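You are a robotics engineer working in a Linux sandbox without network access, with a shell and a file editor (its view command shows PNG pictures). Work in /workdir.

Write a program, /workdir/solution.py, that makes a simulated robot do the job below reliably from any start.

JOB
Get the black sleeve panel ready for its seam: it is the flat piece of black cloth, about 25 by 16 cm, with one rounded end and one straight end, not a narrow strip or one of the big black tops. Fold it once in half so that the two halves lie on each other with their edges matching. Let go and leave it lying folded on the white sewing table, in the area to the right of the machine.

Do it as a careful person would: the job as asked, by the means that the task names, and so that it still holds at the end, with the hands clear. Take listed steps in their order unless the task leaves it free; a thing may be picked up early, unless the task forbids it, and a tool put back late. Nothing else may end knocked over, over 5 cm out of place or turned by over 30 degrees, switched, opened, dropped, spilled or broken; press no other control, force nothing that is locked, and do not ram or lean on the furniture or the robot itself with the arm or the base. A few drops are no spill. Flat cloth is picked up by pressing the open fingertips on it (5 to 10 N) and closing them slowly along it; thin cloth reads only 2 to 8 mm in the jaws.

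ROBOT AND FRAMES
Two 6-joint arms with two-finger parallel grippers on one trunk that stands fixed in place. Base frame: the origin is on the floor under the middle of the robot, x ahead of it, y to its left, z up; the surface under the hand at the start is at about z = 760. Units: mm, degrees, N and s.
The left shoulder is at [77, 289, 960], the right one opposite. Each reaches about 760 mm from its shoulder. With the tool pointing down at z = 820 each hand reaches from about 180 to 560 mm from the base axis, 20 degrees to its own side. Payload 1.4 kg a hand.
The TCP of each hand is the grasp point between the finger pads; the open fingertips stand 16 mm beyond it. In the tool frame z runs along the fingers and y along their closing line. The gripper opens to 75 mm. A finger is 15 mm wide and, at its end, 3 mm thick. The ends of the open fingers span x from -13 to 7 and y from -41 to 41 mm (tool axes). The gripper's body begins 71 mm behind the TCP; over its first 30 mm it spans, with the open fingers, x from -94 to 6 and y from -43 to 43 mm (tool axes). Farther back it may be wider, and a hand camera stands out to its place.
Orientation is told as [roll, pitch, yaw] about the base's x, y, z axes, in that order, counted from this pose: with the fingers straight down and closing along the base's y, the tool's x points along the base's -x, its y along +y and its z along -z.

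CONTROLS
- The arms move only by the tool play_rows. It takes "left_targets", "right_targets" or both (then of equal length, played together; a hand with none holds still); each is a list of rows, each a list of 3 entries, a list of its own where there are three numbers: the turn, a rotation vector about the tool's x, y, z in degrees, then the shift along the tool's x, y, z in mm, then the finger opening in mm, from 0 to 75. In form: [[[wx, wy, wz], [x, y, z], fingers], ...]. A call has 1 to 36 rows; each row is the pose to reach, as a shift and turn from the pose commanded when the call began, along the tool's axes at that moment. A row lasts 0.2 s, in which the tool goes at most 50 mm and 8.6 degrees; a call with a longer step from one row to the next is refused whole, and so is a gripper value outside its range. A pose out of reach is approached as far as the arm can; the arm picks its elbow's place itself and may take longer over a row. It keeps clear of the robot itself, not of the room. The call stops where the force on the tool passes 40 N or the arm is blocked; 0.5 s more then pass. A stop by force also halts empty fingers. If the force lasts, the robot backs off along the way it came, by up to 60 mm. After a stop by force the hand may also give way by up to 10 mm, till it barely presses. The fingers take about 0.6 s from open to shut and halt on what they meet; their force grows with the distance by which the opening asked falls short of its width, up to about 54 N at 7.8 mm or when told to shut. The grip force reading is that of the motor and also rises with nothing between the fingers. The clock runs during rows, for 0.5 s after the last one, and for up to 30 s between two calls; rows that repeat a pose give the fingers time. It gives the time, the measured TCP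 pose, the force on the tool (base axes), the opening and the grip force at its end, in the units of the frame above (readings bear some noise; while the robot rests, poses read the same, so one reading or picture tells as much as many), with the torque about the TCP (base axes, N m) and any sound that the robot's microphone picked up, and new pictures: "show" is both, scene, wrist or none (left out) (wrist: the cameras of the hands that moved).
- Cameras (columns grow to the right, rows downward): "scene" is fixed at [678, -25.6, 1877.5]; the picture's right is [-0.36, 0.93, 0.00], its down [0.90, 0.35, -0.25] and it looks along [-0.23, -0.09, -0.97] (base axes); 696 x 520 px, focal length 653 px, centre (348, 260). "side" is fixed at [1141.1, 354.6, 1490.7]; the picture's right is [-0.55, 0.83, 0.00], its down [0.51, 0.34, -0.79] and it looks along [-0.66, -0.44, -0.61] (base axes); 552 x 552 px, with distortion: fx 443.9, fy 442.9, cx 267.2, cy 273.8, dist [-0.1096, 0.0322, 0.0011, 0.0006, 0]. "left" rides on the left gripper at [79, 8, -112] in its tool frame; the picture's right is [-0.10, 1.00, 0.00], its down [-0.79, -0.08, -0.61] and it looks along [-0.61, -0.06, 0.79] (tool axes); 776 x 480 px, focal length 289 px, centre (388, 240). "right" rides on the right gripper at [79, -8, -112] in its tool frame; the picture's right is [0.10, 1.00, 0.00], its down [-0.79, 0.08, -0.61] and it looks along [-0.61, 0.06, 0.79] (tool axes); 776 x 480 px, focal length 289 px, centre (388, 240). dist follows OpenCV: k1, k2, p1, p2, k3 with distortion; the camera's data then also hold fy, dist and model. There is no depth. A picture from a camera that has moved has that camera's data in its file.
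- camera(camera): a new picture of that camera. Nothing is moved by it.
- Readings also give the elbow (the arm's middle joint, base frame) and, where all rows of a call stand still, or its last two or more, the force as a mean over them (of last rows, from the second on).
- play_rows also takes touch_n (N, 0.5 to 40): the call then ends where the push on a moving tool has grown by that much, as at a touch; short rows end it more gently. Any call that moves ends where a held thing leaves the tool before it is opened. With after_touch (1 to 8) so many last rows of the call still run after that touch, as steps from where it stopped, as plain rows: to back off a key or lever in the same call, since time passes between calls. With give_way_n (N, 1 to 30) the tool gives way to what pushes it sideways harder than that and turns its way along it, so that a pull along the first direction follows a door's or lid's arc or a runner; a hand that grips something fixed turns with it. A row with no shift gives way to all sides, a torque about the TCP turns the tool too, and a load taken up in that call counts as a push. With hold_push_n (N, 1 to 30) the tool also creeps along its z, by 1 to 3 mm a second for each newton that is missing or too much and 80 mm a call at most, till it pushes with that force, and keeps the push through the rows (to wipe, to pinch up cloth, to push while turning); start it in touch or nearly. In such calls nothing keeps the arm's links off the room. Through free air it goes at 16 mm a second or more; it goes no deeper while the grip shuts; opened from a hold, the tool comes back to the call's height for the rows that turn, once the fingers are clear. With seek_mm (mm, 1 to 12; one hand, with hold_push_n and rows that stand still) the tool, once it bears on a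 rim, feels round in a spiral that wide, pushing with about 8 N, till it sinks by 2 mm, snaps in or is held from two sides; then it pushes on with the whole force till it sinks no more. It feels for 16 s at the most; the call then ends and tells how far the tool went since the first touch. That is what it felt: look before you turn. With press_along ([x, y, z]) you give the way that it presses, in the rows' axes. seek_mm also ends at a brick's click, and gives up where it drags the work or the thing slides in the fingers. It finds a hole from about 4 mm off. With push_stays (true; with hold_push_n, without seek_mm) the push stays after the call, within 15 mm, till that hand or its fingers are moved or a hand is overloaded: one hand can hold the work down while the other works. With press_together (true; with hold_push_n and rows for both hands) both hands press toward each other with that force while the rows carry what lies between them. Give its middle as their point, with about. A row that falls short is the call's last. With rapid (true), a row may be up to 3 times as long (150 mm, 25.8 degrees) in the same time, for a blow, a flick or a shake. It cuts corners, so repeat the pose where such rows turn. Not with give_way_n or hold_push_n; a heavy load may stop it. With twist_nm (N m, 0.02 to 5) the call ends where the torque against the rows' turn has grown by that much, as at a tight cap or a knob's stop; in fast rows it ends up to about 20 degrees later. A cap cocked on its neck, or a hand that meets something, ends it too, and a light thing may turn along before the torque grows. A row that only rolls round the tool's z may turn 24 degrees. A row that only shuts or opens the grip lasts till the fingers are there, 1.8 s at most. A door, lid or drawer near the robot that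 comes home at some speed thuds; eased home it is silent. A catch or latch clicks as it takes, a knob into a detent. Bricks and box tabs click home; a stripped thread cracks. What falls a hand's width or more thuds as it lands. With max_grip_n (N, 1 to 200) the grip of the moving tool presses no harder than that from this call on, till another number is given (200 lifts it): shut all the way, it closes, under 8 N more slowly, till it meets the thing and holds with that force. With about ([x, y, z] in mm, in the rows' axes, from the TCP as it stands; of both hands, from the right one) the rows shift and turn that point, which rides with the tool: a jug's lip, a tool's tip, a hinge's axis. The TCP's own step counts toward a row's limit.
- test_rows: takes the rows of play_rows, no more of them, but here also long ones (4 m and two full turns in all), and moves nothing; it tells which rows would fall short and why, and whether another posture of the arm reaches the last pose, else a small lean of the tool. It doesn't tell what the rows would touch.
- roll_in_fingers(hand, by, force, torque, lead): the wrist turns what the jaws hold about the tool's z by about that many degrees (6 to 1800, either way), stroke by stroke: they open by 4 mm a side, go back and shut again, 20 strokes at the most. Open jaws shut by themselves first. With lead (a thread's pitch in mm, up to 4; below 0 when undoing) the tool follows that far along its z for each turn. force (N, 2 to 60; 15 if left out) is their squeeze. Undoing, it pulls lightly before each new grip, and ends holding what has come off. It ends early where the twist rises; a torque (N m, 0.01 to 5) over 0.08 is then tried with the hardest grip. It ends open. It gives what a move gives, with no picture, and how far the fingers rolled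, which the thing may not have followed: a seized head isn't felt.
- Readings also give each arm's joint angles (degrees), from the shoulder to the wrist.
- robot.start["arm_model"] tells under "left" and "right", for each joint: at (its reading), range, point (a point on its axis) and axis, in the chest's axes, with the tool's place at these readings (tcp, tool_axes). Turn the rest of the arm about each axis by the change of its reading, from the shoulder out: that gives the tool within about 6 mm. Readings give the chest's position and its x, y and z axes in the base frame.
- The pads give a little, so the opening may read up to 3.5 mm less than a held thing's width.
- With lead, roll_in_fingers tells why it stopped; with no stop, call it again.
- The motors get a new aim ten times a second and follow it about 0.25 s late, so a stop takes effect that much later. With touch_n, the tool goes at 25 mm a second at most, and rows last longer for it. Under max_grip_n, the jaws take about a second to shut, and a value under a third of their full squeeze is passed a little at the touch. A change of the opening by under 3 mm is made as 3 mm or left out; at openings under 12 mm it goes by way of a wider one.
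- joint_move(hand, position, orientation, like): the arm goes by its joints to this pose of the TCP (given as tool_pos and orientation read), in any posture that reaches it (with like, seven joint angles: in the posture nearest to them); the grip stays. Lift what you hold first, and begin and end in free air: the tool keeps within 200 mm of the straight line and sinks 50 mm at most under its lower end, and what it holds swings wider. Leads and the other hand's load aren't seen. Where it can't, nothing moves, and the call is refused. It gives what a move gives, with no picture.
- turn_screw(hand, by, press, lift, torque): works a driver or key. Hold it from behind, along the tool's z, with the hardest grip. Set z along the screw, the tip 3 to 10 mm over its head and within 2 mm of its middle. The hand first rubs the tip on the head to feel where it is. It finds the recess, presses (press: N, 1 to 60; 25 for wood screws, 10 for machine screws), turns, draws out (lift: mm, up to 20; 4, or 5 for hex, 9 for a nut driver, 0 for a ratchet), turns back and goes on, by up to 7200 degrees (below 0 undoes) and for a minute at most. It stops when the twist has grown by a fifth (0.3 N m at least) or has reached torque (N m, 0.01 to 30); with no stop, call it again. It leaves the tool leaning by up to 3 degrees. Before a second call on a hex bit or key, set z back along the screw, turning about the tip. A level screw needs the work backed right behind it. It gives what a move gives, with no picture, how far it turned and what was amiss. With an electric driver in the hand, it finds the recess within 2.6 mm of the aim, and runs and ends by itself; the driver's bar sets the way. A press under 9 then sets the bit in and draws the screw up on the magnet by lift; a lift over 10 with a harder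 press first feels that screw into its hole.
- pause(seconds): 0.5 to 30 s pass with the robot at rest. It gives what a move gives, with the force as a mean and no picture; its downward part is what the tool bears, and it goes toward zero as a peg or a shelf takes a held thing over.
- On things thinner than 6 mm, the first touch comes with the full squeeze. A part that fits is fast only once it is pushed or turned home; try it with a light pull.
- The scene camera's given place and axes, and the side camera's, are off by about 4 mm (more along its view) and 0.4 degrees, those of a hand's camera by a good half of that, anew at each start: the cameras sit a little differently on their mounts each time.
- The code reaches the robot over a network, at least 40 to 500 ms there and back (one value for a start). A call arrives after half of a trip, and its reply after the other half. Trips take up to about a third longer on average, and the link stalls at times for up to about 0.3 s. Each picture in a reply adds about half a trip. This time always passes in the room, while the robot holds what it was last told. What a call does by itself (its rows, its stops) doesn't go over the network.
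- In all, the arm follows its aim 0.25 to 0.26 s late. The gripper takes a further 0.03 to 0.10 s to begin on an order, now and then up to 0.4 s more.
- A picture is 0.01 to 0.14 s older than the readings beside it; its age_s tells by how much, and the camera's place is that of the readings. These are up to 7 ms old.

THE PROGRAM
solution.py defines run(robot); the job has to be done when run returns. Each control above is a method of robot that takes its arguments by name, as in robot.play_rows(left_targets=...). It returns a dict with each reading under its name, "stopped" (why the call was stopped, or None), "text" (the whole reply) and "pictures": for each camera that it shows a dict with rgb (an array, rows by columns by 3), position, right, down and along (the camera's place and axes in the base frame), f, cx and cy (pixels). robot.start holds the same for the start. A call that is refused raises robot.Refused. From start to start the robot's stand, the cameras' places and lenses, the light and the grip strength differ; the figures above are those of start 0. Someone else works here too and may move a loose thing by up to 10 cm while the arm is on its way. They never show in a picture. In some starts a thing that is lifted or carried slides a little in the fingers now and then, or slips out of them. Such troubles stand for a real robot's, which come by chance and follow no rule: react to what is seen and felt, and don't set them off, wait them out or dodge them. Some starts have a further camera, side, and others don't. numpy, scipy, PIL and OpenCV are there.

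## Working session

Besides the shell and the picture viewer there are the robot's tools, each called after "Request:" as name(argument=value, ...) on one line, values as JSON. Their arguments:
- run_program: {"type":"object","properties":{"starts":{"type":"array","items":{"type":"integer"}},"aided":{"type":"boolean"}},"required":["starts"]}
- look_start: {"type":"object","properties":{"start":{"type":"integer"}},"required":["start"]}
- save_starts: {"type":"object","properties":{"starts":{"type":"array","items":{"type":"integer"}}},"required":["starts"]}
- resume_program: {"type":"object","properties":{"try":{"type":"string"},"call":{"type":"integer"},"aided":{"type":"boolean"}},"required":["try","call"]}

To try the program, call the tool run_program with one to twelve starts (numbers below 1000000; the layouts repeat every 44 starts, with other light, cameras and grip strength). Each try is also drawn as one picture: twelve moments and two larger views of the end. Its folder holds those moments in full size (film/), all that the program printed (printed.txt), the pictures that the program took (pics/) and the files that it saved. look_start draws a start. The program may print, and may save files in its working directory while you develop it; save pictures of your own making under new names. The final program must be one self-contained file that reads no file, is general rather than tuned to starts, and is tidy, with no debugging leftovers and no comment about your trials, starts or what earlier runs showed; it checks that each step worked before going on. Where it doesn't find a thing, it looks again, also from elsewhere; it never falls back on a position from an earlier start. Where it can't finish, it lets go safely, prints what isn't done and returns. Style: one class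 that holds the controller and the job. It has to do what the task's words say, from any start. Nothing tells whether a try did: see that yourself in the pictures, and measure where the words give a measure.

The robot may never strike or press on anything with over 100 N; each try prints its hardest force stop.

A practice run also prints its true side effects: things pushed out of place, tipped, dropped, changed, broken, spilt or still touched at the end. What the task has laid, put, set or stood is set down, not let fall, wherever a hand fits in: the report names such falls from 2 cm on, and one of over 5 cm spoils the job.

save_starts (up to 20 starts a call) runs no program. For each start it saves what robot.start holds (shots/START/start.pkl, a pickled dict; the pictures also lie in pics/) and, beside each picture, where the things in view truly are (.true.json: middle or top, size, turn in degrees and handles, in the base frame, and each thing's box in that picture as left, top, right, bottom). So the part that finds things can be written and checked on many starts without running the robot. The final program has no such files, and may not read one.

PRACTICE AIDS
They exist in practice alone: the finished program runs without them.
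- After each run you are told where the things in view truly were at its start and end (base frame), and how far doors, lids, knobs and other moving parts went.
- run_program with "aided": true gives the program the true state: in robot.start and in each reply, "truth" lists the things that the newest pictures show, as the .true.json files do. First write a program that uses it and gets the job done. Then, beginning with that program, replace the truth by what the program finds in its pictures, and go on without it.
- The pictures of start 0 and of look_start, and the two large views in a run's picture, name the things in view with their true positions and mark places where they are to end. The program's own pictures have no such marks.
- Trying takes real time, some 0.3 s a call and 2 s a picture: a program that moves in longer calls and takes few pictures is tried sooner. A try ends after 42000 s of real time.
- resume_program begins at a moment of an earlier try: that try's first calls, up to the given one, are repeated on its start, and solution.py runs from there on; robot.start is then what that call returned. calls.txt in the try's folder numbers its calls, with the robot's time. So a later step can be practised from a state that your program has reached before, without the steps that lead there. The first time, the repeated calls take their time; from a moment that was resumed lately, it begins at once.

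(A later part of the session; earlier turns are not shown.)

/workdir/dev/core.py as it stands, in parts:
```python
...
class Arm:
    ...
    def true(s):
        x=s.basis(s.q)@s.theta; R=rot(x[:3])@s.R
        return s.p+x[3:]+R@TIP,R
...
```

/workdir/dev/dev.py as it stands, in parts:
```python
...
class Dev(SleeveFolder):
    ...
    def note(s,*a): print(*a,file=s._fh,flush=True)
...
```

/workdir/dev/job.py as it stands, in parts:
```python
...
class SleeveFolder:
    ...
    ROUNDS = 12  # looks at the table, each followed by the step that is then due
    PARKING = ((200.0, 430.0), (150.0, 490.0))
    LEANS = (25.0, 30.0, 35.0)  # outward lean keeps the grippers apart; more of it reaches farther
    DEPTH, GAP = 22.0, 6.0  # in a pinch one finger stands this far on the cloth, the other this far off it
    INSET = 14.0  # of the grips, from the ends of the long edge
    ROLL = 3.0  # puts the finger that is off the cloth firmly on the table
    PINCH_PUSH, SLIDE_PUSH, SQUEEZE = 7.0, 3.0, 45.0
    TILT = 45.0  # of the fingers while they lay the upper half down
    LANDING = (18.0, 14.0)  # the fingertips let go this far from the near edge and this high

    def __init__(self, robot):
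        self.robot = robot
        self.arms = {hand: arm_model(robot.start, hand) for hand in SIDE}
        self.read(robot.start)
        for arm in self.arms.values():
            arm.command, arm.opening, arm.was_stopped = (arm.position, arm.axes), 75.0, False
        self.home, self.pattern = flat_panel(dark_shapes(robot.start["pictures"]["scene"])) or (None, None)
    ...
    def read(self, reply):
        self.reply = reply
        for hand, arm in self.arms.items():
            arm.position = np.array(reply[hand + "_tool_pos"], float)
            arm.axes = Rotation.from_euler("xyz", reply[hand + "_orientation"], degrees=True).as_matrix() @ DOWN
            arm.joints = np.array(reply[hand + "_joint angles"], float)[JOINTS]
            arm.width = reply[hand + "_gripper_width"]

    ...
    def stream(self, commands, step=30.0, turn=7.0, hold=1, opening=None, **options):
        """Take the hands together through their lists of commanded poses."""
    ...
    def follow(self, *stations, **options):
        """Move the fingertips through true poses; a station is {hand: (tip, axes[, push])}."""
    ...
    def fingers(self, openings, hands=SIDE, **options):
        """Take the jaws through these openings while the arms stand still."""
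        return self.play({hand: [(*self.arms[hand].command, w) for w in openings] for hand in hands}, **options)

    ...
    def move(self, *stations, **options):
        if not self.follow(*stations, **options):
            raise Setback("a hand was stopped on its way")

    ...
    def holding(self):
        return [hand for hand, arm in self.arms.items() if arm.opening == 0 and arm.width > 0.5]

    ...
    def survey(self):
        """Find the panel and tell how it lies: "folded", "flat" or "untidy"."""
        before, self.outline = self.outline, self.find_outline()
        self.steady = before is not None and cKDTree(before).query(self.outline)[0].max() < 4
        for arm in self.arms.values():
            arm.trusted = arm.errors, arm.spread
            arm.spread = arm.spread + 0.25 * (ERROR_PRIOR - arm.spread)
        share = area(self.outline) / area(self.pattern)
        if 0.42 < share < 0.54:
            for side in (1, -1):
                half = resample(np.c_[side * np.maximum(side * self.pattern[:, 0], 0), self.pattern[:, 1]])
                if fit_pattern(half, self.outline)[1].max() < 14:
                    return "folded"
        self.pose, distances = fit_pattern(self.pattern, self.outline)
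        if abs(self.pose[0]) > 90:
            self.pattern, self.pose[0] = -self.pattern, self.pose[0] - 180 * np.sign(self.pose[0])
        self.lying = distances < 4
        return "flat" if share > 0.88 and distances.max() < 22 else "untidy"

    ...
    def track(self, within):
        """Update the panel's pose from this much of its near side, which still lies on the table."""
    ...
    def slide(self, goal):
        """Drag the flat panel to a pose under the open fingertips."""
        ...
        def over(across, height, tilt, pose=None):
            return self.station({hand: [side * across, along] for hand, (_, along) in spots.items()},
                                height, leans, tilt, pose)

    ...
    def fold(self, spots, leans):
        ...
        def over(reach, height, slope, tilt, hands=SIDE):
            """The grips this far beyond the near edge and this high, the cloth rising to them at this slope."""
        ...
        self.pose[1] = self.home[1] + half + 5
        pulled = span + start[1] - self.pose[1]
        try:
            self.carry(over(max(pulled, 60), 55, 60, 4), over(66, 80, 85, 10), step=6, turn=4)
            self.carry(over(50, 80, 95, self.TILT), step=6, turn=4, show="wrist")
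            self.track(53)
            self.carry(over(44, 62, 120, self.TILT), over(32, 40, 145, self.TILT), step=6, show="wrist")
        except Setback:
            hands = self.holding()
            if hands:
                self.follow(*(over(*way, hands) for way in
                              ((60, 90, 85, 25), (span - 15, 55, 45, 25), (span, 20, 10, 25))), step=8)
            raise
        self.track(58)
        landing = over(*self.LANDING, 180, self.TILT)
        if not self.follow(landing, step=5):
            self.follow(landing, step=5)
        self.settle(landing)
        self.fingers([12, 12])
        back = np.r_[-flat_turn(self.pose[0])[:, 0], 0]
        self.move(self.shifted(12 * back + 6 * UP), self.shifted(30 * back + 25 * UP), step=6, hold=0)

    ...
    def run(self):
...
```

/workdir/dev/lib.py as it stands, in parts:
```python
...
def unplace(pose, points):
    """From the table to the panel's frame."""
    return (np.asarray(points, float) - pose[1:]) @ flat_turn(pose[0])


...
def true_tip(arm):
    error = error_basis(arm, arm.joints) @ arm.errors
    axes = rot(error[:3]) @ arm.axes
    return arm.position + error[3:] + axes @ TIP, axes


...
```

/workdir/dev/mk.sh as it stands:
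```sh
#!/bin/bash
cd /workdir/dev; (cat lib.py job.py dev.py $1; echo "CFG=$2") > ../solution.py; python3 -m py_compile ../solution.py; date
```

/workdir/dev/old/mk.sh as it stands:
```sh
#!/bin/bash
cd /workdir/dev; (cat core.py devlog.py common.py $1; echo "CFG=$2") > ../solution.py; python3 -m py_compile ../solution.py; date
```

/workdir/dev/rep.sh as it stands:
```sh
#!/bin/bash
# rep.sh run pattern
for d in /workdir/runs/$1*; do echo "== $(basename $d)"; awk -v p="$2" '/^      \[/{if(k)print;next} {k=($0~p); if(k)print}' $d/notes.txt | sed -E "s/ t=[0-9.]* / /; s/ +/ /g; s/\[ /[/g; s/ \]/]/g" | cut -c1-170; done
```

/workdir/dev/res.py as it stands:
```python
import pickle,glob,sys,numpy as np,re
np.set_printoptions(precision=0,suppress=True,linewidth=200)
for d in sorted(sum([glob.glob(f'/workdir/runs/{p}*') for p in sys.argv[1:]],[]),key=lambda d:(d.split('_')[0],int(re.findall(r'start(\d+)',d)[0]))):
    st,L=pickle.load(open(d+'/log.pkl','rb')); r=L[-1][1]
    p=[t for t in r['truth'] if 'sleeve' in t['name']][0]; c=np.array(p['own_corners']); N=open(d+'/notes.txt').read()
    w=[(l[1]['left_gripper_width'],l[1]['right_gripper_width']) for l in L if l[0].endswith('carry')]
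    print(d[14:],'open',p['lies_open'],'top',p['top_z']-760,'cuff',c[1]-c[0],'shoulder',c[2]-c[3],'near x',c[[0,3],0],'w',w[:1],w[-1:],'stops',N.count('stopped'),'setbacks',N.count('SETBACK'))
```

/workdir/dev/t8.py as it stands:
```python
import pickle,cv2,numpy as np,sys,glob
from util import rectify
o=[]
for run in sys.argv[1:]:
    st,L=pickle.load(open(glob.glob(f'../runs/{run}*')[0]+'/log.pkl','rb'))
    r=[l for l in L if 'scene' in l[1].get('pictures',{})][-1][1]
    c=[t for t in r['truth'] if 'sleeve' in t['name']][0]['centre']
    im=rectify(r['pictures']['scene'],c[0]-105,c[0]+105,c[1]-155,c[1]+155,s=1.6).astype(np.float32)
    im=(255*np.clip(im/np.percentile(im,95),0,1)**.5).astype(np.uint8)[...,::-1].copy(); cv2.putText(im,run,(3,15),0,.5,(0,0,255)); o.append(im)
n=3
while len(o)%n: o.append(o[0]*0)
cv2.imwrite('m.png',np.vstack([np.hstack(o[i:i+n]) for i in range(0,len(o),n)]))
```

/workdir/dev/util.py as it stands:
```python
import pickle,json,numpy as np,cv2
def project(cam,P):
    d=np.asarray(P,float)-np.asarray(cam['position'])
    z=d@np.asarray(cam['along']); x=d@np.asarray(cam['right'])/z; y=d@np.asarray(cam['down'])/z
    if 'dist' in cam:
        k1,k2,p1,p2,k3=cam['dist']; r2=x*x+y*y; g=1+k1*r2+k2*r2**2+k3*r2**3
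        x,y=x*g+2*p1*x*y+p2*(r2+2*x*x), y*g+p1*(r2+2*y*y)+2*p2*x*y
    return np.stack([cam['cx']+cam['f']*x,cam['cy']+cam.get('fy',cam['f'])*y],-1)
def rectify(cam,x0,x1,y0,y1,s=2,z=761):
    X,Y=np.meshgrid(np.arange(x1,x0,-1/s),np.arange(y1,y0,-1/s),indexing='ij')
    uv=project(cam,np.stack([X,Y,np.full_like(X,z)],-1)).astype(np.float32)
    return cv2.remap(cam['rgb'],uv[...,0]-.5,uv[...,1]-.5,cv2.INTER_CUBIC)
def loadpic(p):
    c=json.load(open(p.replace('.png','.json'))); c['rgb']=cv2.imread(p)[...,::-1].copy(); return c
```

Request:
run_program(starts=[29,30], aided=true)

```text
start 29: the program ran to its end; ended at 77 s after 33 calls; force stops 0; side effects: none; picture: runs/013_start29/film.png
truly, at the start (base frame, mm): cut sleeve panel middle [430.0, -20.0, 761.0], its own corners [[364.0, -132.0, 761.0], [495.0, -131.0, 761.0], [509.0, 43.0, 761.0], [356.0, 50.0, 761.0]], 100% lying open; sewing table wing top [570.0, -20.0, 760.0], turned -90.0 degrees; feather trim middle [438.0, 280.0, 761.0], its own corners [[420.0, 409.0, 761.0], [420.0, 151.0, 761.0], [450.0, 149.0, 761.0], [450.0, 411.0, 761.0]], 100% lying open; feather trim middle [508.0, 275.0, 761.0], its own corners [[495.0, 401.0, 761.0], [500.0, 148.0, 761.0], [530.0, 152.0, 761.0], [525.0, 399.0, 761.0]], 100% lying open; lint brush middle [630.0, 207.0, 765.0], turned -82.0 degrees; handwheel middle [515.0, 458.0, 910.0], turned to 0.0 degrees (shut 0.0, open 360.0); empty bobbin middle [594.0, 380.0, 768.0], turned -90.0 degrees; bobbin middle [624.0, 346.0, 768.0], turned -90.0 degrees; bobbin tray middle [610.0, 380.0, 767.0], turned -90.0 degrees; empty bobbin middle [594.0, 414.0, 768.0], turned -90.0 degrees; bobbin middle [627.0, 410.0, 768.0], turned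 -90.0 degrees; power switch middle [451.0, 542.0, 936.0], turned to 14.0 degrees (shut -14.0, open 14.0); reverse lever middle [431.0, 550.0, 816.0], turned to -0.0 degrees (shut 0.0, open 24.0); iron heat dial middle [575.0, -420.0, 848.0], turned to 0.0 degrees (shut 0.0, open 270.0); sewing machine plug middle [776.0, 240.0, 812.0], turned -90.0 degrees; side table isolator middle [777.0, 131.0, 812.0], turned to 90.0 degrees (shut 0.0, open 90.0)
truly, at the end (base frame, mm): cut sleeve panel middle [445.0, -19.0, 763.0], its own corners [[399.0, -126.0, 761.0], [450.0, -130.0, 770.0], [424.0, 40.0, 770.0], [402.0, 56.0, 761.0]], 64% lying open; sewing table wing top [570.0, -20.0, 760.0], turned -90.0 degrees; power switch middle [451.0, 542.0, 936.0], turned to 14.0 degrees (shut -14.0, open 14.0); reverse lever middle [431.0, 550.0, 816.0], turned to -0.0 degrees (shut 0.0, open 24.0); needle lamp button middle [452.0, 576.0, 936.0], slid to -0.0 (shut 0.0, open 3.0); stitch length dial middle [453.0, 570.0, 858.0], turned to 0.0 degrees (shut -90.0, open 90.0); sew button middle [452.0, 605.0, 936.0], slid to -0.0 (shut 0.0, open 3.0); handwheel middle [515.0, 458.0, 910.0], turned to 0.0 degrees (shut 0.0, open 360.0); feather trim middle [438.0, 280.0, 761.0], its own corners [[420.0, 409.0, 761.0], [420.0, 151.0, 761.0], [450.0, 149.0, 761.0], [450.0, 411.0, 761.0]], 100% lying open; bobbin winder latch middle [520.0, 570.0, 993.0], turned to 0.0 degrees (shut 0.0, open 26.0); winder spindle middle [515.0, 600.0, 985.0], turned to 0.0 degrees (shut 0.0, open 360.0); iron heat dial middle [575.0, -420.0, 848.0], turned to 0.0 degrees (shut 0.0, open 270.0); feather trim middle [508.0, 275.0, 761.0], its own corners [[495.0, 401.0, 761.0], [500.0, 148.0,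 761.0], [530.0, 152.0, 761.0], [525.0, 399.0, 761.0]], 100% lying open; iron middle [560.0, -420.0, 845.0], turned 0.0 degrees; silicone iron rest middle [560.0, -420.0, 764.0], turned -90.0 degrees; feather trim middle [451.0, 732.0, 762.0], its own corners [[415.0, 772.0, 763.0], [408.0, 635.0, 761.0], [546.0, 745.0, 763.0], [538.0, 754.0, 763.0]], 100% lying open
truly, parts that move: handwheel turns from 0 (shut) to 360 (open) degrees: 0 at the start, 0 to 0 on the way, 0 at the end; power switch turns from -14 (shut) to 14 (open) degrees: 14 at the start, 14 to 14 on the way, 14 at the end; reverse lever turns from 0 (shut) to 24 (open) degrees: -0 at the start, -0 to -0 on the way, -0 at the end; iron heat dial turns from 0 (shut) to 270 (open) degrees: 0 at the start, 0 to 0 on the way, 0 at the end; side table isolator turns from 0 (shut) to 90 (open) degrees: 90 at the start, 90 to 90 on the way, 90 at the end; needle lamp button slides from 0 (shut) to 3 (open) mm: -0 at the start, -0 to -0 on the way, -0 at the end; stitch length dial turns from -90 (shut) to 90 (open) degrees: 0 at the start, 0 to 0 on the way, 0 at the end; sew button slides from 0 (shut) to 3 (open) mm: -0 at the start, -0 to -0 on the way, -0 at the end

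start 30: the program ran to its end; ended at 105 s after 44 calls; force stops 0; side effects: none; picture: runs/013_start30/film.png
truly, at the start (base frame, mm): cut sleeve panel middle [430.0, -70.0, 761.0], its own corners [[364.0, -182.0, 761.0], [495.0, -181.0, 761.0], [509.0, -7.0, 761.0], [356.0, 0.0, 761.0]], 100% lying open; sewing table wing top [570.0, -70.0, 760.0], turned -90.0 degrees; feather trim middle [438.0, 230.0, 761.0], its own corners [[420.0, 359.0, 761.0], [420.0, 101.0, 761.0], [450.0, 99.0, 761.0], [450.0, 361.0, 761.0]], 100% lying open; feather trim middle [508.0, 225.0, 761.0], its own corners [[495.0, 351.0, 761.0], [500.0, 98.0, 761.0], [530.0, 102.0, 761.0], [525.0, 349.0, 761.0]], 100% lying open; handwheel middle [515.0, 408.0, 910.0], turned to 0.0 degrees (shut 0.0, open 360.0); power switch middle [451.0, 492.0, 936.0], turned to 14.0 degrees (shut -14.0, open 14.0)
truly, at the end (base frame, mm): cut sleeve panel middle [557.0, -70.0, 763.0], its own corners [[529.0, -179.0, 761.0], [537.0, -176.0, 769.0], [524.0, -8.0, 770.0], [524.0, 1.0, 761.0]], 52% lying open; sewing table wing top [570.0, -70.0, 760.0], turned -90.0 degrees; handwheel middle [515.0, 408.0, 910.0], turned to 0.0 degrees (shut 0.0, open 360.0); feather trim middle [438.0, 230.0, 761.0], its own corners [[420.0, 359.0, 761.0], [420.0, 101.0, 761.0], [450.0, 99.0, 761.0], [450.0, 361.0, 761.0]], 100% lying open; iron heat dial middle [575.0, -470.0, 848.0], turned to 0.0 degrees (shut 0.0, open 270.0); iron middle [560.0, -470.0, 845.0], turned 0.0 degrees; silicone iron rest middle [560.0, -470.0, 764.0], turned -90.0 degrees; feather trim middle [508.0, 225.0, 761.0], its own corners [[495.0, 351.0, 761.0], [500.0, 98.0, 761.0], [530.0, 102.0,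 761.0], [525.0, 349.0, 761.0]], 100% lying open; empty bobbin middle [594.0, 364.0, 768.0], turned -90.0 degrees; empty bobbin middle [594.0, 330.0, 768.0], turned -90.0 degrees
truly, parts that move: handwheel turns from 0 (shut) to 360 (open) degrees: 0 at the start, 0 to 0 on the way, 0 at the end; power switch turns from -14 (shut) to 14 (open) degrees: 14 at the start, 14 to 14 on the way, 14 at the end; reverse lever turns from 0 (shut) to 24 (open) degrees: -0 at the start, -0 to -0 on the way, -0 at the end; stitch length dial turns from -90 (shut) to 90 (open) degrees: 0 at the start, 0 to 0 on the way, 0 at the end; bobbin winder latch turns from 0 (shut) to 26 (open) degrees: 0 at the start, 0 to 0 on the way, 0 at the end; iron heat dial turns from 0 (shut) to 270 (open) degrees: 0 at the start, 0 to 0 on the way, 0 at the end; side table isolator turns from 0 (shut) to 90 (open) degrees: 90 at the start, 90 to 90 on the way, 90 at the end
```

```bash
cd /workdir/dev; python3 - <<'E'
s=open('job.py').read()
def rep(a,b):
    global s
    assert s.count(a)==1,a
    s=s.replace(a,b)
rep('''            hands = self.holding()
            if hands:
                self.follow(*(over(*way, hands) for way in
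                              ((60, 90, 85, 25), (span - 15, 55, 45, 25), (span, 20, 10, 25))), step=8)
            raise
        self.track(58)
''','''            hands = self.holding()
            if not hands:
                raise
            if unplace(self.pose, true_tip(self.arms[hands[0]])[0][:2])[0] + half > self.COMMITTED:
                self.follow(*(over(*way, hands) for way in
                              ((60, 90, 85, 25), (span - 15, 55, 45, 25), (span, 20, 10, 25))), step=8)
                raise
            self.move(over(32, 40, 145, self.TILT), step=6, show="wrist")
        self.track(58)
''')
rep('''    LANDING =''','''    COMMITTED = 46.0
    LANDING =''')
open('job.py','w').write(s)
E
cat > x3.py <<'E'
def experiment(J,shove=None,slip=None,landing=None,rounds=None):
    """shove: displace the panel first; slip: (carry call, row, hands) lost once; landing: first fold lands there"""
    if rounds is not None: J.ROUNDS=rounds
    if shove is not None:
        J.survey(); J.slide(J.pose+shove)
    if slip:
        carry,play=J.carry,J.play; n=[0]
        def p(paths,**kw):
            J.play=play
            play({h:r[:slip[1]] for h,r in paths.items()}); J.note('INJECT',slip)
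            J.fingers([12],slip[2]); J.stream({h:[(J.arms[h].command[0]-22*J.arms[h].command[1][:,2],J.arms[h].command[1])] for h in slip[2]},step=8); J.fingers([0,0,0],slip[2])
            for a in J.arms.values(): a.was_stopped=True
            return False
        def c(*a,**k):
            n[0]+=1
            if n[0]==slip[0]: J.play=p
            return carry(*a,**k)
        J.carry=c
    if landing:
        fold=J.fold; good=J.LANDING
        def f(*a):
            J.LANDING=landing; J.fold=fold
            try: fold(*a)
            finally: J.LANDING=good
        J.fold=f
    J.run()
E
./mk.sh x3.py "{32:dict(slip=(4,1,['left']),rounds=1,COMMITTED=99),33:dict(slip=(4,1,['right']),rounds=1,COMMITTED=99),35:dict(slip=(4,4,['left']),rounds=1,COMMITTED=99),36:dict(slip=(4,4,['right']),rounds=1,COMMITTED=99),38:dict(slip=(4,4,['left']),rounds=1,COMMITTED=0),39:dict(slip=(4,4,['right']),rounds=1,COMMITTED=0)}"
```

```text
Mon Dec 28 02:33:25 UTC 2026
```

Request:
run_program(starts=[32,33,35,36,38,39], aided=true)

```text
start 32: the program ran to its end; ended at 60 s after 27 calls; force stops 0; side effects: none; picture: runs/014_start32/film.png
truly, at the start (base frame, mm): cut sleeve panel middle [430.0, -20.0, 761.0], its own corners [[364.0, -132.0, 761.0], [495.0, -131.0, 761.0], [509.0, 43.0, 761.0], [356.0, 50.0, 761.0]], 100% lying open; sewing table wing top [570.0, -20.0, 760.0], turned -90.0 degrees; feather trim middle [438.0, 280.0, 761.0], its own corners [[420.0, 409.0, 761.0], [420.0, 151.0, 761.0], [450.0, 149.0, 761.0], [450.0, 411.0, 761.0]], 100% lying open; iron cord middle [621.0, -326.0, 769.0]; iron heat dial middle [575.0, -420.0, 848.0], turned to 0.0 degrees (shut 0.0, open 270.0); iron middle [560.0, -420.0, 845.0], turned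 0.0 degrees; silicone iron rest middle [560.0, -420.0, 764.0], turned -90.0 degrees; feather trim middle [508.0, 275.0, 761.0], its own corners [[495.0, 401.0, 761.0], [500.0, 148.0, 761.0], [530.0, 152.0, 761.0], [525.0, 399.0, 761.0]], 100% lying open; lint brush middle [630.0, 207.0, 765.0], turned -82.0 degrees; handwheel middle [515.0, 458.0, 910.0], turned to 0.0 degrees (shut 0.0, open 360.0); mug middle [795.0, -180.0, 807.0], turned 110.0 degrees; thread cone middle [790.0, -75.0, 817.0], turned -90.0 degrees; iron plug middle [788.0, -350.0, 810.0], turned -90.0 degrees; empty bobbin middle [594.0, 380.0, 768.0], turned -90.0 degrees; bobbin middle [624.0, 346.0, 768.0], turned -90.0 degrees
truly, at the end (base frame, mm): cut sleeve panel middle [448.0, -45.0, 764.0], its own corners [[386.0, -146.0, 761.0], [407.0, -142.0, 770.0], [450.0, 23.0, 769.0], [421.0, 31.0, 761.0]], 61% lying open; sewing table wing top [570.0, -20.0, 760.0], turned -90.0 degrees; handwheel middle [515.0, 458.0, 910.0], turned to 0.0 degrees (shut 0.0, open 360.0); feather trim middle [438.0, 280.0, 761.0], its own corners [[420.0, 409.0, 761.0], [420.0, 151.0, 761.0], [450.0, 149.0, 761.0], [450.0, 411.0, 761.0]], 100% lying open; bobbin winder latch middle [520.0, 570.0, 993.0], turned to 0.0 degrees (shut 0.0, open 26.0); iron heat dial middle [575.0, -420.0, 848.0], turned to 0.0 degrees (shut 0.0, open 270.0); feather trim middle [508.0, 275.0, 761.0], its own corners [[495.0, 401.0, 761.0], [500.0, 148.0, 761.0], [530.0, 152.0, 761.0], [525.0, 399.0, 761.0]], 100% lying open; iron middle [560.0, -420.0, 845.0], turned 0.0 degrees; silicone iron rest middle [560.0, -420.0, 764.0], turned -90.0 degrees; empty bobbin middle [594.0, 414.0, 768.0], turned -90.0 degrees; empty bobbin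 middle [594.0, 380.0, 768.0], turned -90.0 degrees; bobbin tray middle [610.0, 380.0, 767.0], turned -90.0 degrees
truly, parts that move: iron heat dial turns from 0 (shut) to 270 (open) degrees: 0 at the start, 0 to 0 on the way, 0 at the end; handwheel turns from 0 (shut) to 360 (open) degrees: 0 at the start, 0 to 0 on the way, 0 at the end; bobbin winder latch turns from 0 (shut) to 26 (open) degrees: 0 at the start, 0 to 0 on the way, 0 at the end; side table isolator turns from 0 (shut) to 90 (open) degrees: 90 at the start, 90 to 90 on the way, 90 at the end
The sleeve panel lies folded in half on the table.

start 33: the program ran to its end; ended at 54 s after 27 calls; force stops 0; side effects: none; picture: runs/014_start33/film.png
truly, at the start (base frame, mm): cut sleeve panel middle [430.0, -20.0, 761.0], its own corners [[364.0, -132.0, 761.0], [495.0, -131.0, 761.0], [509.0, 43.0, 761.0], [356.0, 50.0, 761.0]], 100% lying open; sewing table wing top [570.0, -20.0, 760.0], turned -90.0 degrees; feather trim middle [438.0, 280.0, 761.0], its own corners [[420.0, 409.0, 761.0], [420.0, 151.0, 761.0], [450.0, 149.0, 761.0], [450.0, 411.0, 761.0]], 100% lying open; feather trim middle [508.0, 275.0, 761.0], its own corners [[495.0, 401.0, 761.0], [500.0, 148.0, 761.0], [530.0, 152.0, 761.0], [525.0, 399.0, 761.0]], 100% lying open; handwheel middle [515.0, 458.0, 910.0], turned to 0.0 degrees (shut 0.0, open 360.0); lint brush middle [630.0, 207.0, 765.0], turned -82.0 degrees; empty bobbin middle [594.0, 380.0, 768.0], turned -90.0 degrees; bobbin middle [624.0, 346.0, 768.0], turned -90.0 degrees
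truly, at the end (base frame, mm): cut sleeve panel middle [460.0, -6.0, 764.0], its own corners [[435.0, -118.0, 761.0], [444.0, -102.0, 769.0], [422.0, 42.0, 772.0], [422.0, 64.0, 761.0]], 54% lying open; sewing table wing top [570.0, -20.0, 760.0], turned -90.0 degrees; handwheel middle [515.0, 458.0, 910.0], turned to 0.0 degrees (shut 0.0, open 360.0); feather trim middle [438.0, 280.0, 761.0], its own corners [[420.0, 409.0, 761.0], [420.0, 151.0, 761.0], [450.0, 149.0, 761.0], [450.0, 411.0, 761.0]], 100% lying open; bobbin winder latch middle [520.0, 570.0, 993.0], turned to 0.0 degrees (shut 0.0, open 26.0); winder spindle middle [515.0, 600.0, 985.0], turned to 0.0 degrees (shut 0.0, open 360.0); iron heat dial middle [575.0, -420.0, 848.0], turned to 0.0 degrees (shut 0.0, open 270.0); feather trim middle [508.0, 275.0, 761.0], its own corners [[495.0, 401.0, 761.0], [500.0, 148.0, 761.0], [530.0, 152.0, 761.0], [525.0, 399.0, 761.0]], 100% lying open; iron middle [560.0, -420.0, 845.0], turned 0.0 degrees; silicone iron rest middle [560.0, -420.0, 764.0], turned -90.0 degrees; empty bobbin middle [594.0, 414.0, 768.0], turned -90.0 degrees; empty bobbin middle [594.0, 380.0, 768.0], turned -90.0 degrees; feather trim middle [451.0, 732.0, 762.0], its own corners [[415.0, 772.0, 763.0], [408.0, 635.0, 761.0], [546.0, 745.0, 763.0], [538.0, 754.0, 763.0]], 100% lying open; bobbin tray middle [610.0, 380.0, 767.0], turned -90.0 degrees
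truly, parts that move: handwheel turns from 0 (shut) to 360 (open) degrees: 0 at the start, 0 to 0 on the way, 0 at the end; reverse lever turns from 0 (shut) to 24 (open) degrees: -0 at the start, -0 to -0 on the way, -0 at the end; bobbin winder latch turns from 0 (shut) to 26 (open) degrees: 0 at the start, 0 to 0 on the way, 0 at the end; winder spindle turns from 0 (shut) to 360 (open) degrees: 0 at the start, 0 to 0 on the way, 0 at the end; iron heat dial turns from 0 (shut) to 270 (open) degrees: 0 at the start, 0 to 0 on the way, 0 at the end; side table isolator turns from 0 (shut) to 90 (open) degrees: 90 at the start, 90 to 90 on the way, 90 at the end
The sleeve panel lies folded in half on the table.

start 35: the program ran to its end; ended at 56 s after 28 calls; force stops 0; side effects: none; picture: runs/014_start35/film.png
truly, at the start (base frame, mm): cut sleeve panel middle [430.0, -20.0, 761.0], its own corners [[364.0, -132.0, 761.0], [495.0, -131.0, 761.0], [509.0, 43.0, 761.0], [356.0, 50.0, 761.0]], 100% lying open; sewing table wing top [570.0, -20.0, 760.0], turned -90.0 degrees; feather trim middle [438.0, 280.0, 761.0], its own corners [[420.0, 409.0, 761.0], [420.0, 151.0, 761.0], [450.0, 149.0, 761.0], [450.0, 411.0, 761.0]], 100% lying open; feather trim middle [508.0, 275.0, 761.0], its own corners [[495.0, 401.0, 761.0], [500.0, 148.0, 761.0], [530.0, 152.0, 761.0], [525.0, 399.0, 761.0]], 100% lying open; handwheel middle [515.0, 458.0, 910.0], turned to 0.0 degrees (shut 0.0, open 360.0); lint brush middle [630.0, 207.0, 765.0], turned -82.0 degrees; iron heat dial middle [575.0, -420.0, 848.0], turned to 0.0 degrees (shut 0.0, open 270.0); iron cord middle [621.0, -326.0, 769.0]; iron middle [560.0, -420.0, 845.0],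 turned 0.0 degrees; empty bobbin middle [594.0, 380.0, 768.0], turned -90.0 degrees
truly, at the end (base frame, mm): cut sleeve panel middle [451.0, -39.0, 763.0], its own corners [[406.0, -145.0, 761.0], [422.0, -143.0, 769.0], [431.0, 25.0, 769.0], [424.0, 35.0, 761.0]], 55% lying open; sewing table wing top [570.0, -20.0, 760.0], turned -90.0 degrees; reverse lever middle [431.0, 550.0, 816.0], turned to -0.0 degrees (shut 0.0, open 24.0); stitch length dial middle [453.0, 570.0, 858.0], turned to 0.0 degrees (shut -90.0, open 90.0); handwheel middle [515.0, 458.0, 910.0], turned to 0.0 degrees (shut 0.0, open 360.0); feather trim middle [438.0, 280.0, 761.0], its own corners [[420.0, 409.0, 761.0], [420.0, 151.0, 761.0], [450.0, 149.0, 761.0], [450.0, 411.0, 761.0]], 100% lying open; feather trim middle [508.0, 275.0, 761.0], its own corners [[495.0, 401.0, 761.0], [500.0, 148.0, 761.0], [530.0, 152.0, 761.0], [525.0, 399.0, 761.0]], 100% lying open; iron heat dial middle [575.0, -420.0, 848.0], turned to 0.0 degrees (shut 0.0, open 270.0); iron middle [560.0, -420.0, 845.0], turned 0.0 degrees; silicone iron rest middle [560.0, -420.0, 764.0], turned -90.0 degrees; empty bobbin middle [594.0, 414.0, 768.0], turned -90.0 degrees; empty bobbin middle [594.0, 380.0, 768.0], turned -90.0 degrees; bobbin tray middle [610.0, 380.0, 767.0], turned -90.0 degrees
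truly, parts that move: handwheel turns from 0 (shut) to 360 (open) degrees: 0 at the start, 0 to 0 on the way, 0 at the end; iron heat dial turns from 0 (shut) to 270 (open) degrees: 0 at the start, 0 to 0 on the way, 0 at the end; reverse lever turns from 0 (shut) to 24 (open) degrees: -0 at the start, -0 to -0 on the way, -0 at the end; stitch length dial turns from -90 (shut) to 90 (open) degrees: 0 at the start, 0 to 0 on the way, 0 at the end; side table isolator turns from 0 (shut) to 90 (open) degrees: 90 at the start, 90 to 90 on the way, 90 at the end
The sleeve panel lies folded in half on the table.

start 36: the program ran to its end; ended at 55 s after 27 calls; force stops 0; side effects: none; picture: runs/014_start36/film.png
truly, at the start (base frame, mm): cut sleeve panel middle [430.0, -20.0, 761.0], its own corners [[364.0, -132.0, 761.0], [495.0, -131.0, 761.0], [509.0, 43.0, 761.0], [356.0, 51.0, 761.0]], 100% lying open; sewing table wing top [570.0, -20.0, 760.0], turned -90.0 degrees; feather trim middle [438.0, 280.0, 761.0], its own corners [[420.0, 409.0, 761.0], [420.0, 151.0, 761.0], [450.0, 149.0, 761.0], [450.0, 411.0, 761.0]], 100% lying open; feather trim middle [508.0, 275.0, 761.0], its own corners [[495.0, 401.0, 761.0], [500.0, 148.0, 761.0], [530.0, 152.0, 761.0], [525.0, 399.0, 761.0]], 100% lying open; handwheel middle [515.0, 458.0, 910.0], turned to 0.0 degrees (shut 0.0, open 360.0); lint brush middle [630.0, 207.0, 765.0], turned -82.0 degrees; iron cord middle [621.0, -326.0, 769.0]; iron heat dial middle [575.0, -420.0, 848.0], turned to 0.0 degrees (shut 0.0, open 270.0); iron middle [560.0, -420.0, 845.0], turned 0.0 degrees; silicone iron rest middle [560.0, -420.0, 764.0], turned -90.0 degrees; empty bobbin middle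 [594.0, 380.0, 768.0], turned -90.0 degrees; bobbin middle [624.0, 346.0, 768.0], turned -90.0 degrees; bobbin tray middle [610.0, 380.0, 767.0], turned -90.0 degrees
truly, at the end (base frame, mm): cut sleeve panel middle [448.0, -8.0, 763.0], its own corners [[433.0, -122.0, 761.0], [442.0, -115.0, 770.0], [412.0, 47.0, 771.0], [406.0, 58.0, 761.0]], 55% lying open; sewing table wing top [570.0, -20.0, 760.0], turned -90.0 degrees; reverse lever middle [431.0, 550.0, 816.0], turned to -0.0 degrees (shut 0.0, open 24.0); stitch length dial middle [453.0, 570.0, 858.0], turned to 0.0 degrees (shut -90.0, open 90.0); handwheel middle [515.0, 458.0, 910.0], turned to 0.0 degrees (shut 0.0, open 360.0); feather trim middle [438.0, 280.0, 761.0], its own corners [[420.0, 409.0, 761.0], [420.0, 151.0, 761.0], [450.0, 149.0, 761.0], [450.0, 411.0, 761.0]], 100% lying open; iron heat dial middle [575.0, -420.0, 848.0], turned to 0.0 degrees (shut 0.0, open 270.0); feather trim middle [508.0, 275.0, 761.0], its own corners [[495.0, 401.0, 761.0], [500.0, 148.0, 761.0], [530.0, 152.0, 761.0], [525.0, 399.0, 761.0]], 100% lying open; iron middle [560.0, -420.0, 845.0], turned 0.0 degrees; silicone iron rest middle [560.0, -420.0, 764.0], turned -90.0 degrees; empty bobbin middle [594.0, 414.0, 768.0], turned -90.0 degrees; empty bobbin middle [594.0, 380.0, 768.0], turned -90.0 degrees; bobbin tray middle [610.0, 380.0, 767.0], turned -90.0 degrees
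truly, parts that move: handwheel turns from 0 (shut) to 360 (open) degrees: 0 at the start, 0 to 0 on the way, 0 at the end; iron heat dial turns from 0 (shut) to 270 (open) degrees: 0 at the start, 0 to 0 on the way, 0 at the end; reverse lever turns from 0 (shut) to 24 (open) degrees: -0 at the start, -0 to -0 on the way, -0 at the end; stitch length dial turns from -90 (shut) to 90 (open) degrees: 0 at the start, 0 to 0 on the way, 0 at the end; side table isolator turns from 0 (shut) to 90 (open) degrees: 90 at the start, 90 to 90 on the way, 90 at the end
The sleeve panel lies folded in half on the table.

start 38: the program ran to its end; ended at 51 s after 24 calls; force stops 0; side effects: none; picture: runs/014_start38/film.png
truly, at the start (base frame, mm): cut sleeve panel middle [430.0, -20.0, 761.0], its own corners [[364.0, -132.0, 761.0], [495.0, -131.0, 761.0], [509.0, 43.0, 761.0], [356.0, 50.0, 761.0]], 100% lying open; sewing table wing top [570.0, -20.0, 760.0], turned -90.0 degrees; feather trim middle [438.0, 280.0, 761.0], its own corners [[420.0, 409.0, 761.0], [420.0, 151.0, 761.0], [450.0, 149.0, 761.0], [450.0, 411.0, 761.0]], 100% lying open; feather trim middle [508.0, 275.0, 761.0], its own corners [[495.0, 401.0, 761.0], [500.0, 148.0, 761.0], [530.0, 152.0, 761.0], [525.0, 399.0, 761.0]], 100% lying open; iron cord middle [621.0, -326.0, 769.0]; iron heat dial middle [575.0, -420.0, 848.0], turned to 0.0 degrees (shut 0.0, open 270.0); iron middle [560.0, -420.0, 845.0], turned 0.0 degrees; silicone iron rest middle [560.0, -420.0, 764.0], turned -90.0 degrees; lint brush middle [630.0, 207.0, 765.0], turned -82.0 degrees; handwheel middle [515.0, 458.0, 910.0], turned to 0.0 degrees (shut 0.0, open 360.0); empty bobbin middle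 [594.0, 380.0, 768.0], turned -90.0 degrees; bobbin middle [624.0, 346.0, 768.0], turned -90.0 degrees; bobbin tray middle [610.0, 380.0, 767.0], turned -90.0 degrees; thread cone middle [790.0, -75.0, 817.0], turned -90.0 degrees; empty bobbin middle [594.0, 414.0, 768.0], turned -90.0 degrees; mug middle [795.0, -180.0, 807.0], turned 110.0 degrees
truly, at the end (base frame, mm): cut sleeve panel middle [501.0, -41.0, 761.0], its own corners [[447.0, -158.0, 761.0], [568.0, -138.0, 762.0], [565.0, 26.0, 761.0], [422.0, 22.0, 761.0]], 100% lying open; sewing table wing top [570.0, -20.0, 760.0], turned -90.0 degrees; handwheel middle [515.0, 458.0, 910.0], turned to 0.0 degrees (shut 0.0, open 360.0); feather trim middle [438.0, 280.0, 761.0], its own corners [[420.0, 409.0, 761.0], [420.0, 151.0, 761.0], [450.0, 149.0, 761.0], [450.0, 411.0, 761.0]], 100% lying open; iron heat dial middle [575.0, -420.0, 848.0], turned to 0.0 degrees (shut 0.0, open 270.0); feather trim middle [508.0, 275.0, 761.0], its own corners [[495.0, 401.0, 761.0], [500.0, 148.0, 761.0], [530.0, 152.0, 761.0], [525.0, 399.0, 761.0]], 100% lying open; iron middle [560.0, -420.0, 845.0], turned 0.0 degrees; silicone iron rest middle [560.0, -420.0, 764.0], turned -90.0 degrees; empty bobbin middle [594.0, 414.0, 768.0], turned -90.0 degrees; empty bobbin middle [594.0, 380.0, 768.0], turned -90.0 degrees; bobbin tray middle [610.0, 380.0, 767.0], turned -90.0 degrees
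truly, parts that move: iron heat dial turns from 0 (shut) to 270 (open) degrees: 0 at the start, 0 to 0 on the way, 0 at the end; handwheel turns from 0 (shut) to 360 (open) degrees: 0 at the start, 0 to 0 on the way, 0 at the end; reverse lever turns from 0 (shut) to 24 (open) degrees: -0 at the start, -0 to -0 on the way, -0 at the end; side table isolator turns from 0 (shut) to 90 (open) degrees: 90 at the start, 90 to 90 on the way, 90 at the end
Not done: the sleeve panel is not folded in half (the cloth did not stay in the fingers).

start 39: the program ran to its end; ended at 48 s after 25 calls; force stops 0; side effects: none; picture: runs/014_start39/film.png
truly, at the start (base frame, mm): cut sleeve panel middle [430.0, -20.0, 761.0], its own corners [[364.0, -132.0, 761.0], [495.0, -131.0, 761.0], [509.0, 43.0, 761.0], [356.0, 50.0, 761.0]], 100% lying open; sewing table wing top [570.0, -20.0, 760.0], turned -90.0 degrees; feather trim middle [438.0, 280.0, 761.0], its own corners [[420.0, 409.0, 761.0], [420.0, 151.0, 761.0], [450.0, 149.0, 761.0], [450.0, 411.0, 761.0]], 100% lying open; feather trim middle [508.0, 275.0, 761.0], its own corners [[495.0, 401.0, 761.0], [500.0, 148.0, 761.0], [530.0, 152.0, 761.0], [525.0, 399.0, 761.0]], 100% lying open; iron heat dial middle [575.0, -420.0, 848.0], turned to 0.0 degrees (shut 0.0, open 270.0); iron cord middle [621.0, -326.0, 769.0]; iron middle [560.0, -420.0, 845.0], turned 0.0 degrees; silicone iron rest middle [560.0, -420.0, 764.0], turned -90.0 degrees
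truly, at the end (base frame, mm): cut sleeve panel middle [496.0, -13.0, 763.0], its own corners [[430.0, -125.0, 761.0], [472.0, -66.0, 765.0], [578.0, 36.0, 761.0], [433.0, 58.0, 761.0]], 88% lying open; sewing table wing top [570.0, -20.0, 760.0], turned -90.0 degrees; handwheel middle [515.0, 458.0, 910.0], turned to 0.0 degrees (shut 0.0, open 360.0); feather trim middle [438.0, 280.0, 761.0], its own corners [[420.0, 409.0, 761.0], [420.0, 151.0, 761.0], [450.0, 149.0, 761.0], [450.0, 411.0, 761.0]], 100% lying open; iron heat dial middle [575.0, -420.0, 848.0], turned to 0.0 degrees (shut 0.0, open 270.0); feather trim middle [508.0, 275.0, 761.0], its own corners [[495.0, 401.0, 761.0], [500.0, 148.0, 761.0], [530.0, 152.0, 761.0], [525.0, 399.0, 761.0]], 100% lying open; iron middle [560.0, -420.0, 845.0], turned 0.0 degrees; silicone iron rest middle [560.0, -420.0, 764.0], turned -90.0 degrees; empty bobbin middle [594.0, 414.0, 768.0], turned -90.0 degrees; empty bobbin middle [594.0, 380.0, 768.0], turned -90.0 degrees
truly, parts that move: iron heat dial turns from 0 (shut) to 270 (open) degrees: 0 at the start, 0 to 0 on the way, 0 at the end; reverse lever turns from 0 (shut) to 24 (open) degrees: -0 at the start, -0 to -0 on the way, -0 at the end; stitch length dial turns from -90 (shut) to 90 (open) degrees: 0 at the start, 0 to 0 on the way, 0 at the end; handwheel turns from 0 (shut) to 360 (open) degrees: 0 at the start, 0 to 0 on the way, 0 at the end; side table isolator turns from 0 (shut) to 90 (open) degrees: 90 at the start, 90 to 90 on the way, 90 at the end
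Not done: the sleeve panel is not folded in half (the cloth did not stay in the fingers).
```

```bash
cd /workdir/dev; ./rep.sh 014 'SURVEY (u|fo)|INJECT|False|stopped'; python3 res.py 014; python3 t8.py 014_start3{2,3,5,6,8,9}
```

```text
== 014_start32
INJECT (4, 1, ['left'])
 SURVEY folded [-10.6 479.1 -39.2] area 0.539 lying 1.0
== 014_start33
INJECT (4, 1, ['right'])
 SURVEY folded [2.1 491.5 -7.8] area 0.472 lying 1.0
== 014_start35
INJECT (4, 4, ['left'])
 SURVEY folded [-5.7 494.4 -40.3] area 0.49 lying 1.0
== 014_start36
INJECT (4, 4, ['right'])
 SURVEY folded [5.2 485.9 -15.4] area 0.484 lying 1.0
== 014_start38
INJECT (4, 4, ['left'])
== 014_start39
INJECT (4, 4, ['right'])
 SURVEY untidy [-4.3 502.7 -21.] area 0.821 lying 0.69
014_start32 open 0.61 top 19.0 cuff [21.  4.  9.] shoulder [29. -8.  8.] near x [386. 421.] w [(1.6, 1.6)] [(1.6, 1.6)] stops 0 setbacks 0
014_start33 open 0.54 top 19.0 cuff [ 9. 16.  8.] shoulder [  0. -22.  11.] near x [435. 422.] w [(1.6, 1.6)] [(1.6, 1.6)] stops 0 setbacks 0
014_start35 open 0.55 top 13.0 cuff [16.  2.  8.] shoulder [  7. -10.   8.] near x [406. 424.] w [(1.7, 1.9)] [(1.7, 1.9)] stops 0 setbacks 0
014_start36 open 0.55 top 12.0 cuff [9. 7. 9.] shoulder [  6. -11.  10.] near x [433. 406.] w [(1.7, 1.7)] [(1.7, 1.7)] stops 0 setbacks 0
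014_start38 open 1.0 top 10.0 cuff [121.  20.   1.] shoulder [143.   4.   0.] near x [447. 422.] w [(1.9, 1.5)] [(1.5, 1.5)] stops 0 setbacks 1
014_start39 open 0.88 top 21.0 cuff [42. 59.  4.] shoulder [145. -22.   0.] near x [430. 433.] w [(1.7, 1.7)] [(1.7, 1.7)] stops 0 setbacks 1
```

View /workdir/dev/m.png

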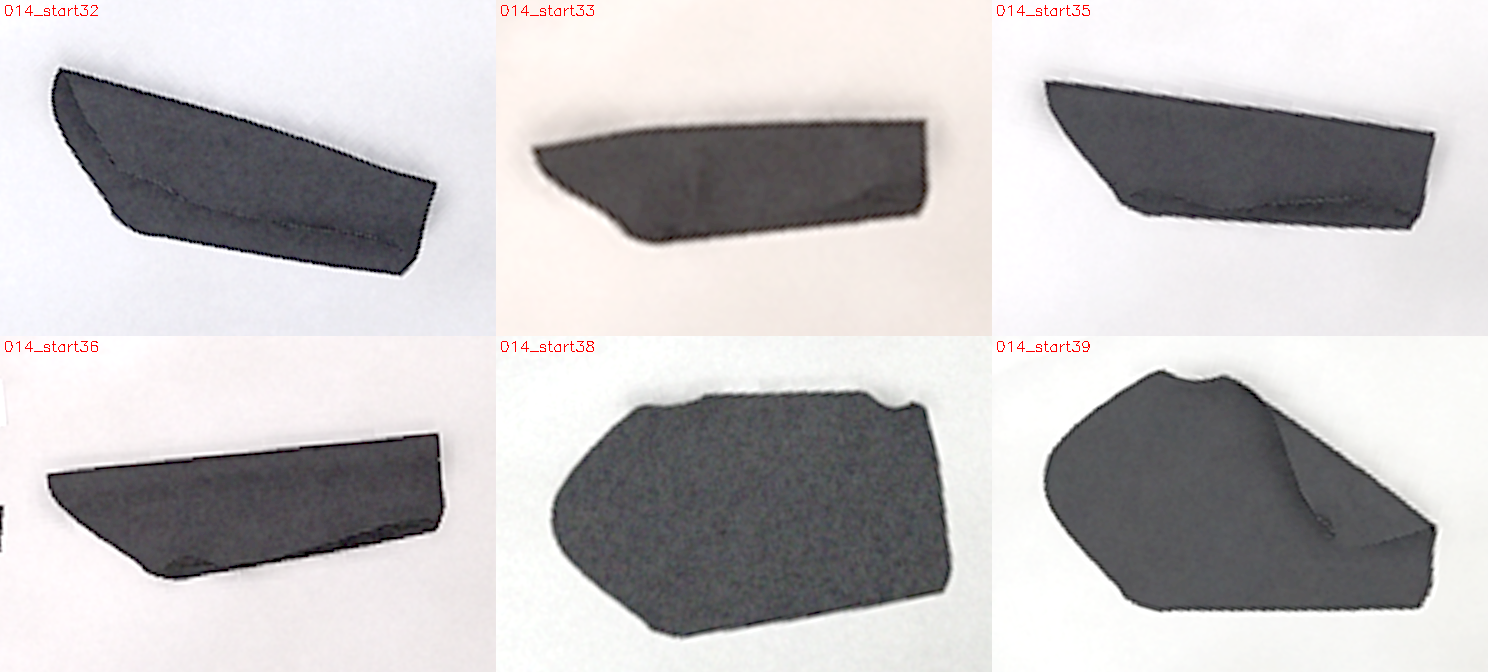

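```bash
cd /workdir/dev; python3 - <<'E'
import json
for t in json.load(open('/workdir/shots/0/pics/000_scene.true.json')) if __import__('os').path.exists('/workdir/shots/0/pics/000_scene.true.json') else []:
    if 'wing' in t['name'] or 'sleeve' in t['name']: print(t)
E
ls /workdir/shots/0 /workdir/pics | head; sed -i 's/if 0.42 < share < 0.54:/if 0.42 < share < 0.515:/' job.py
./mk.sh x3.py "{39:dict(slip=(4,4,['right']),rounds=6,COMMITTED=0),29:dict(landing=(62.,14.),rounds=6),40:dict(landing=(75.,14.),rounds=6),32:dict(slip=(4,1,['left']),rounds=6,COMMITTED=99)}"
```

```text
/workdir/pics:

/workdir/shots/0:
pics
start.pkl
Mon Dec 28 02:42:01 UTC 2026Traceback (most recent call last):
  File "<stdin>", line 3, in <module>
TypeError: string indices must be integers, not 'str'
```

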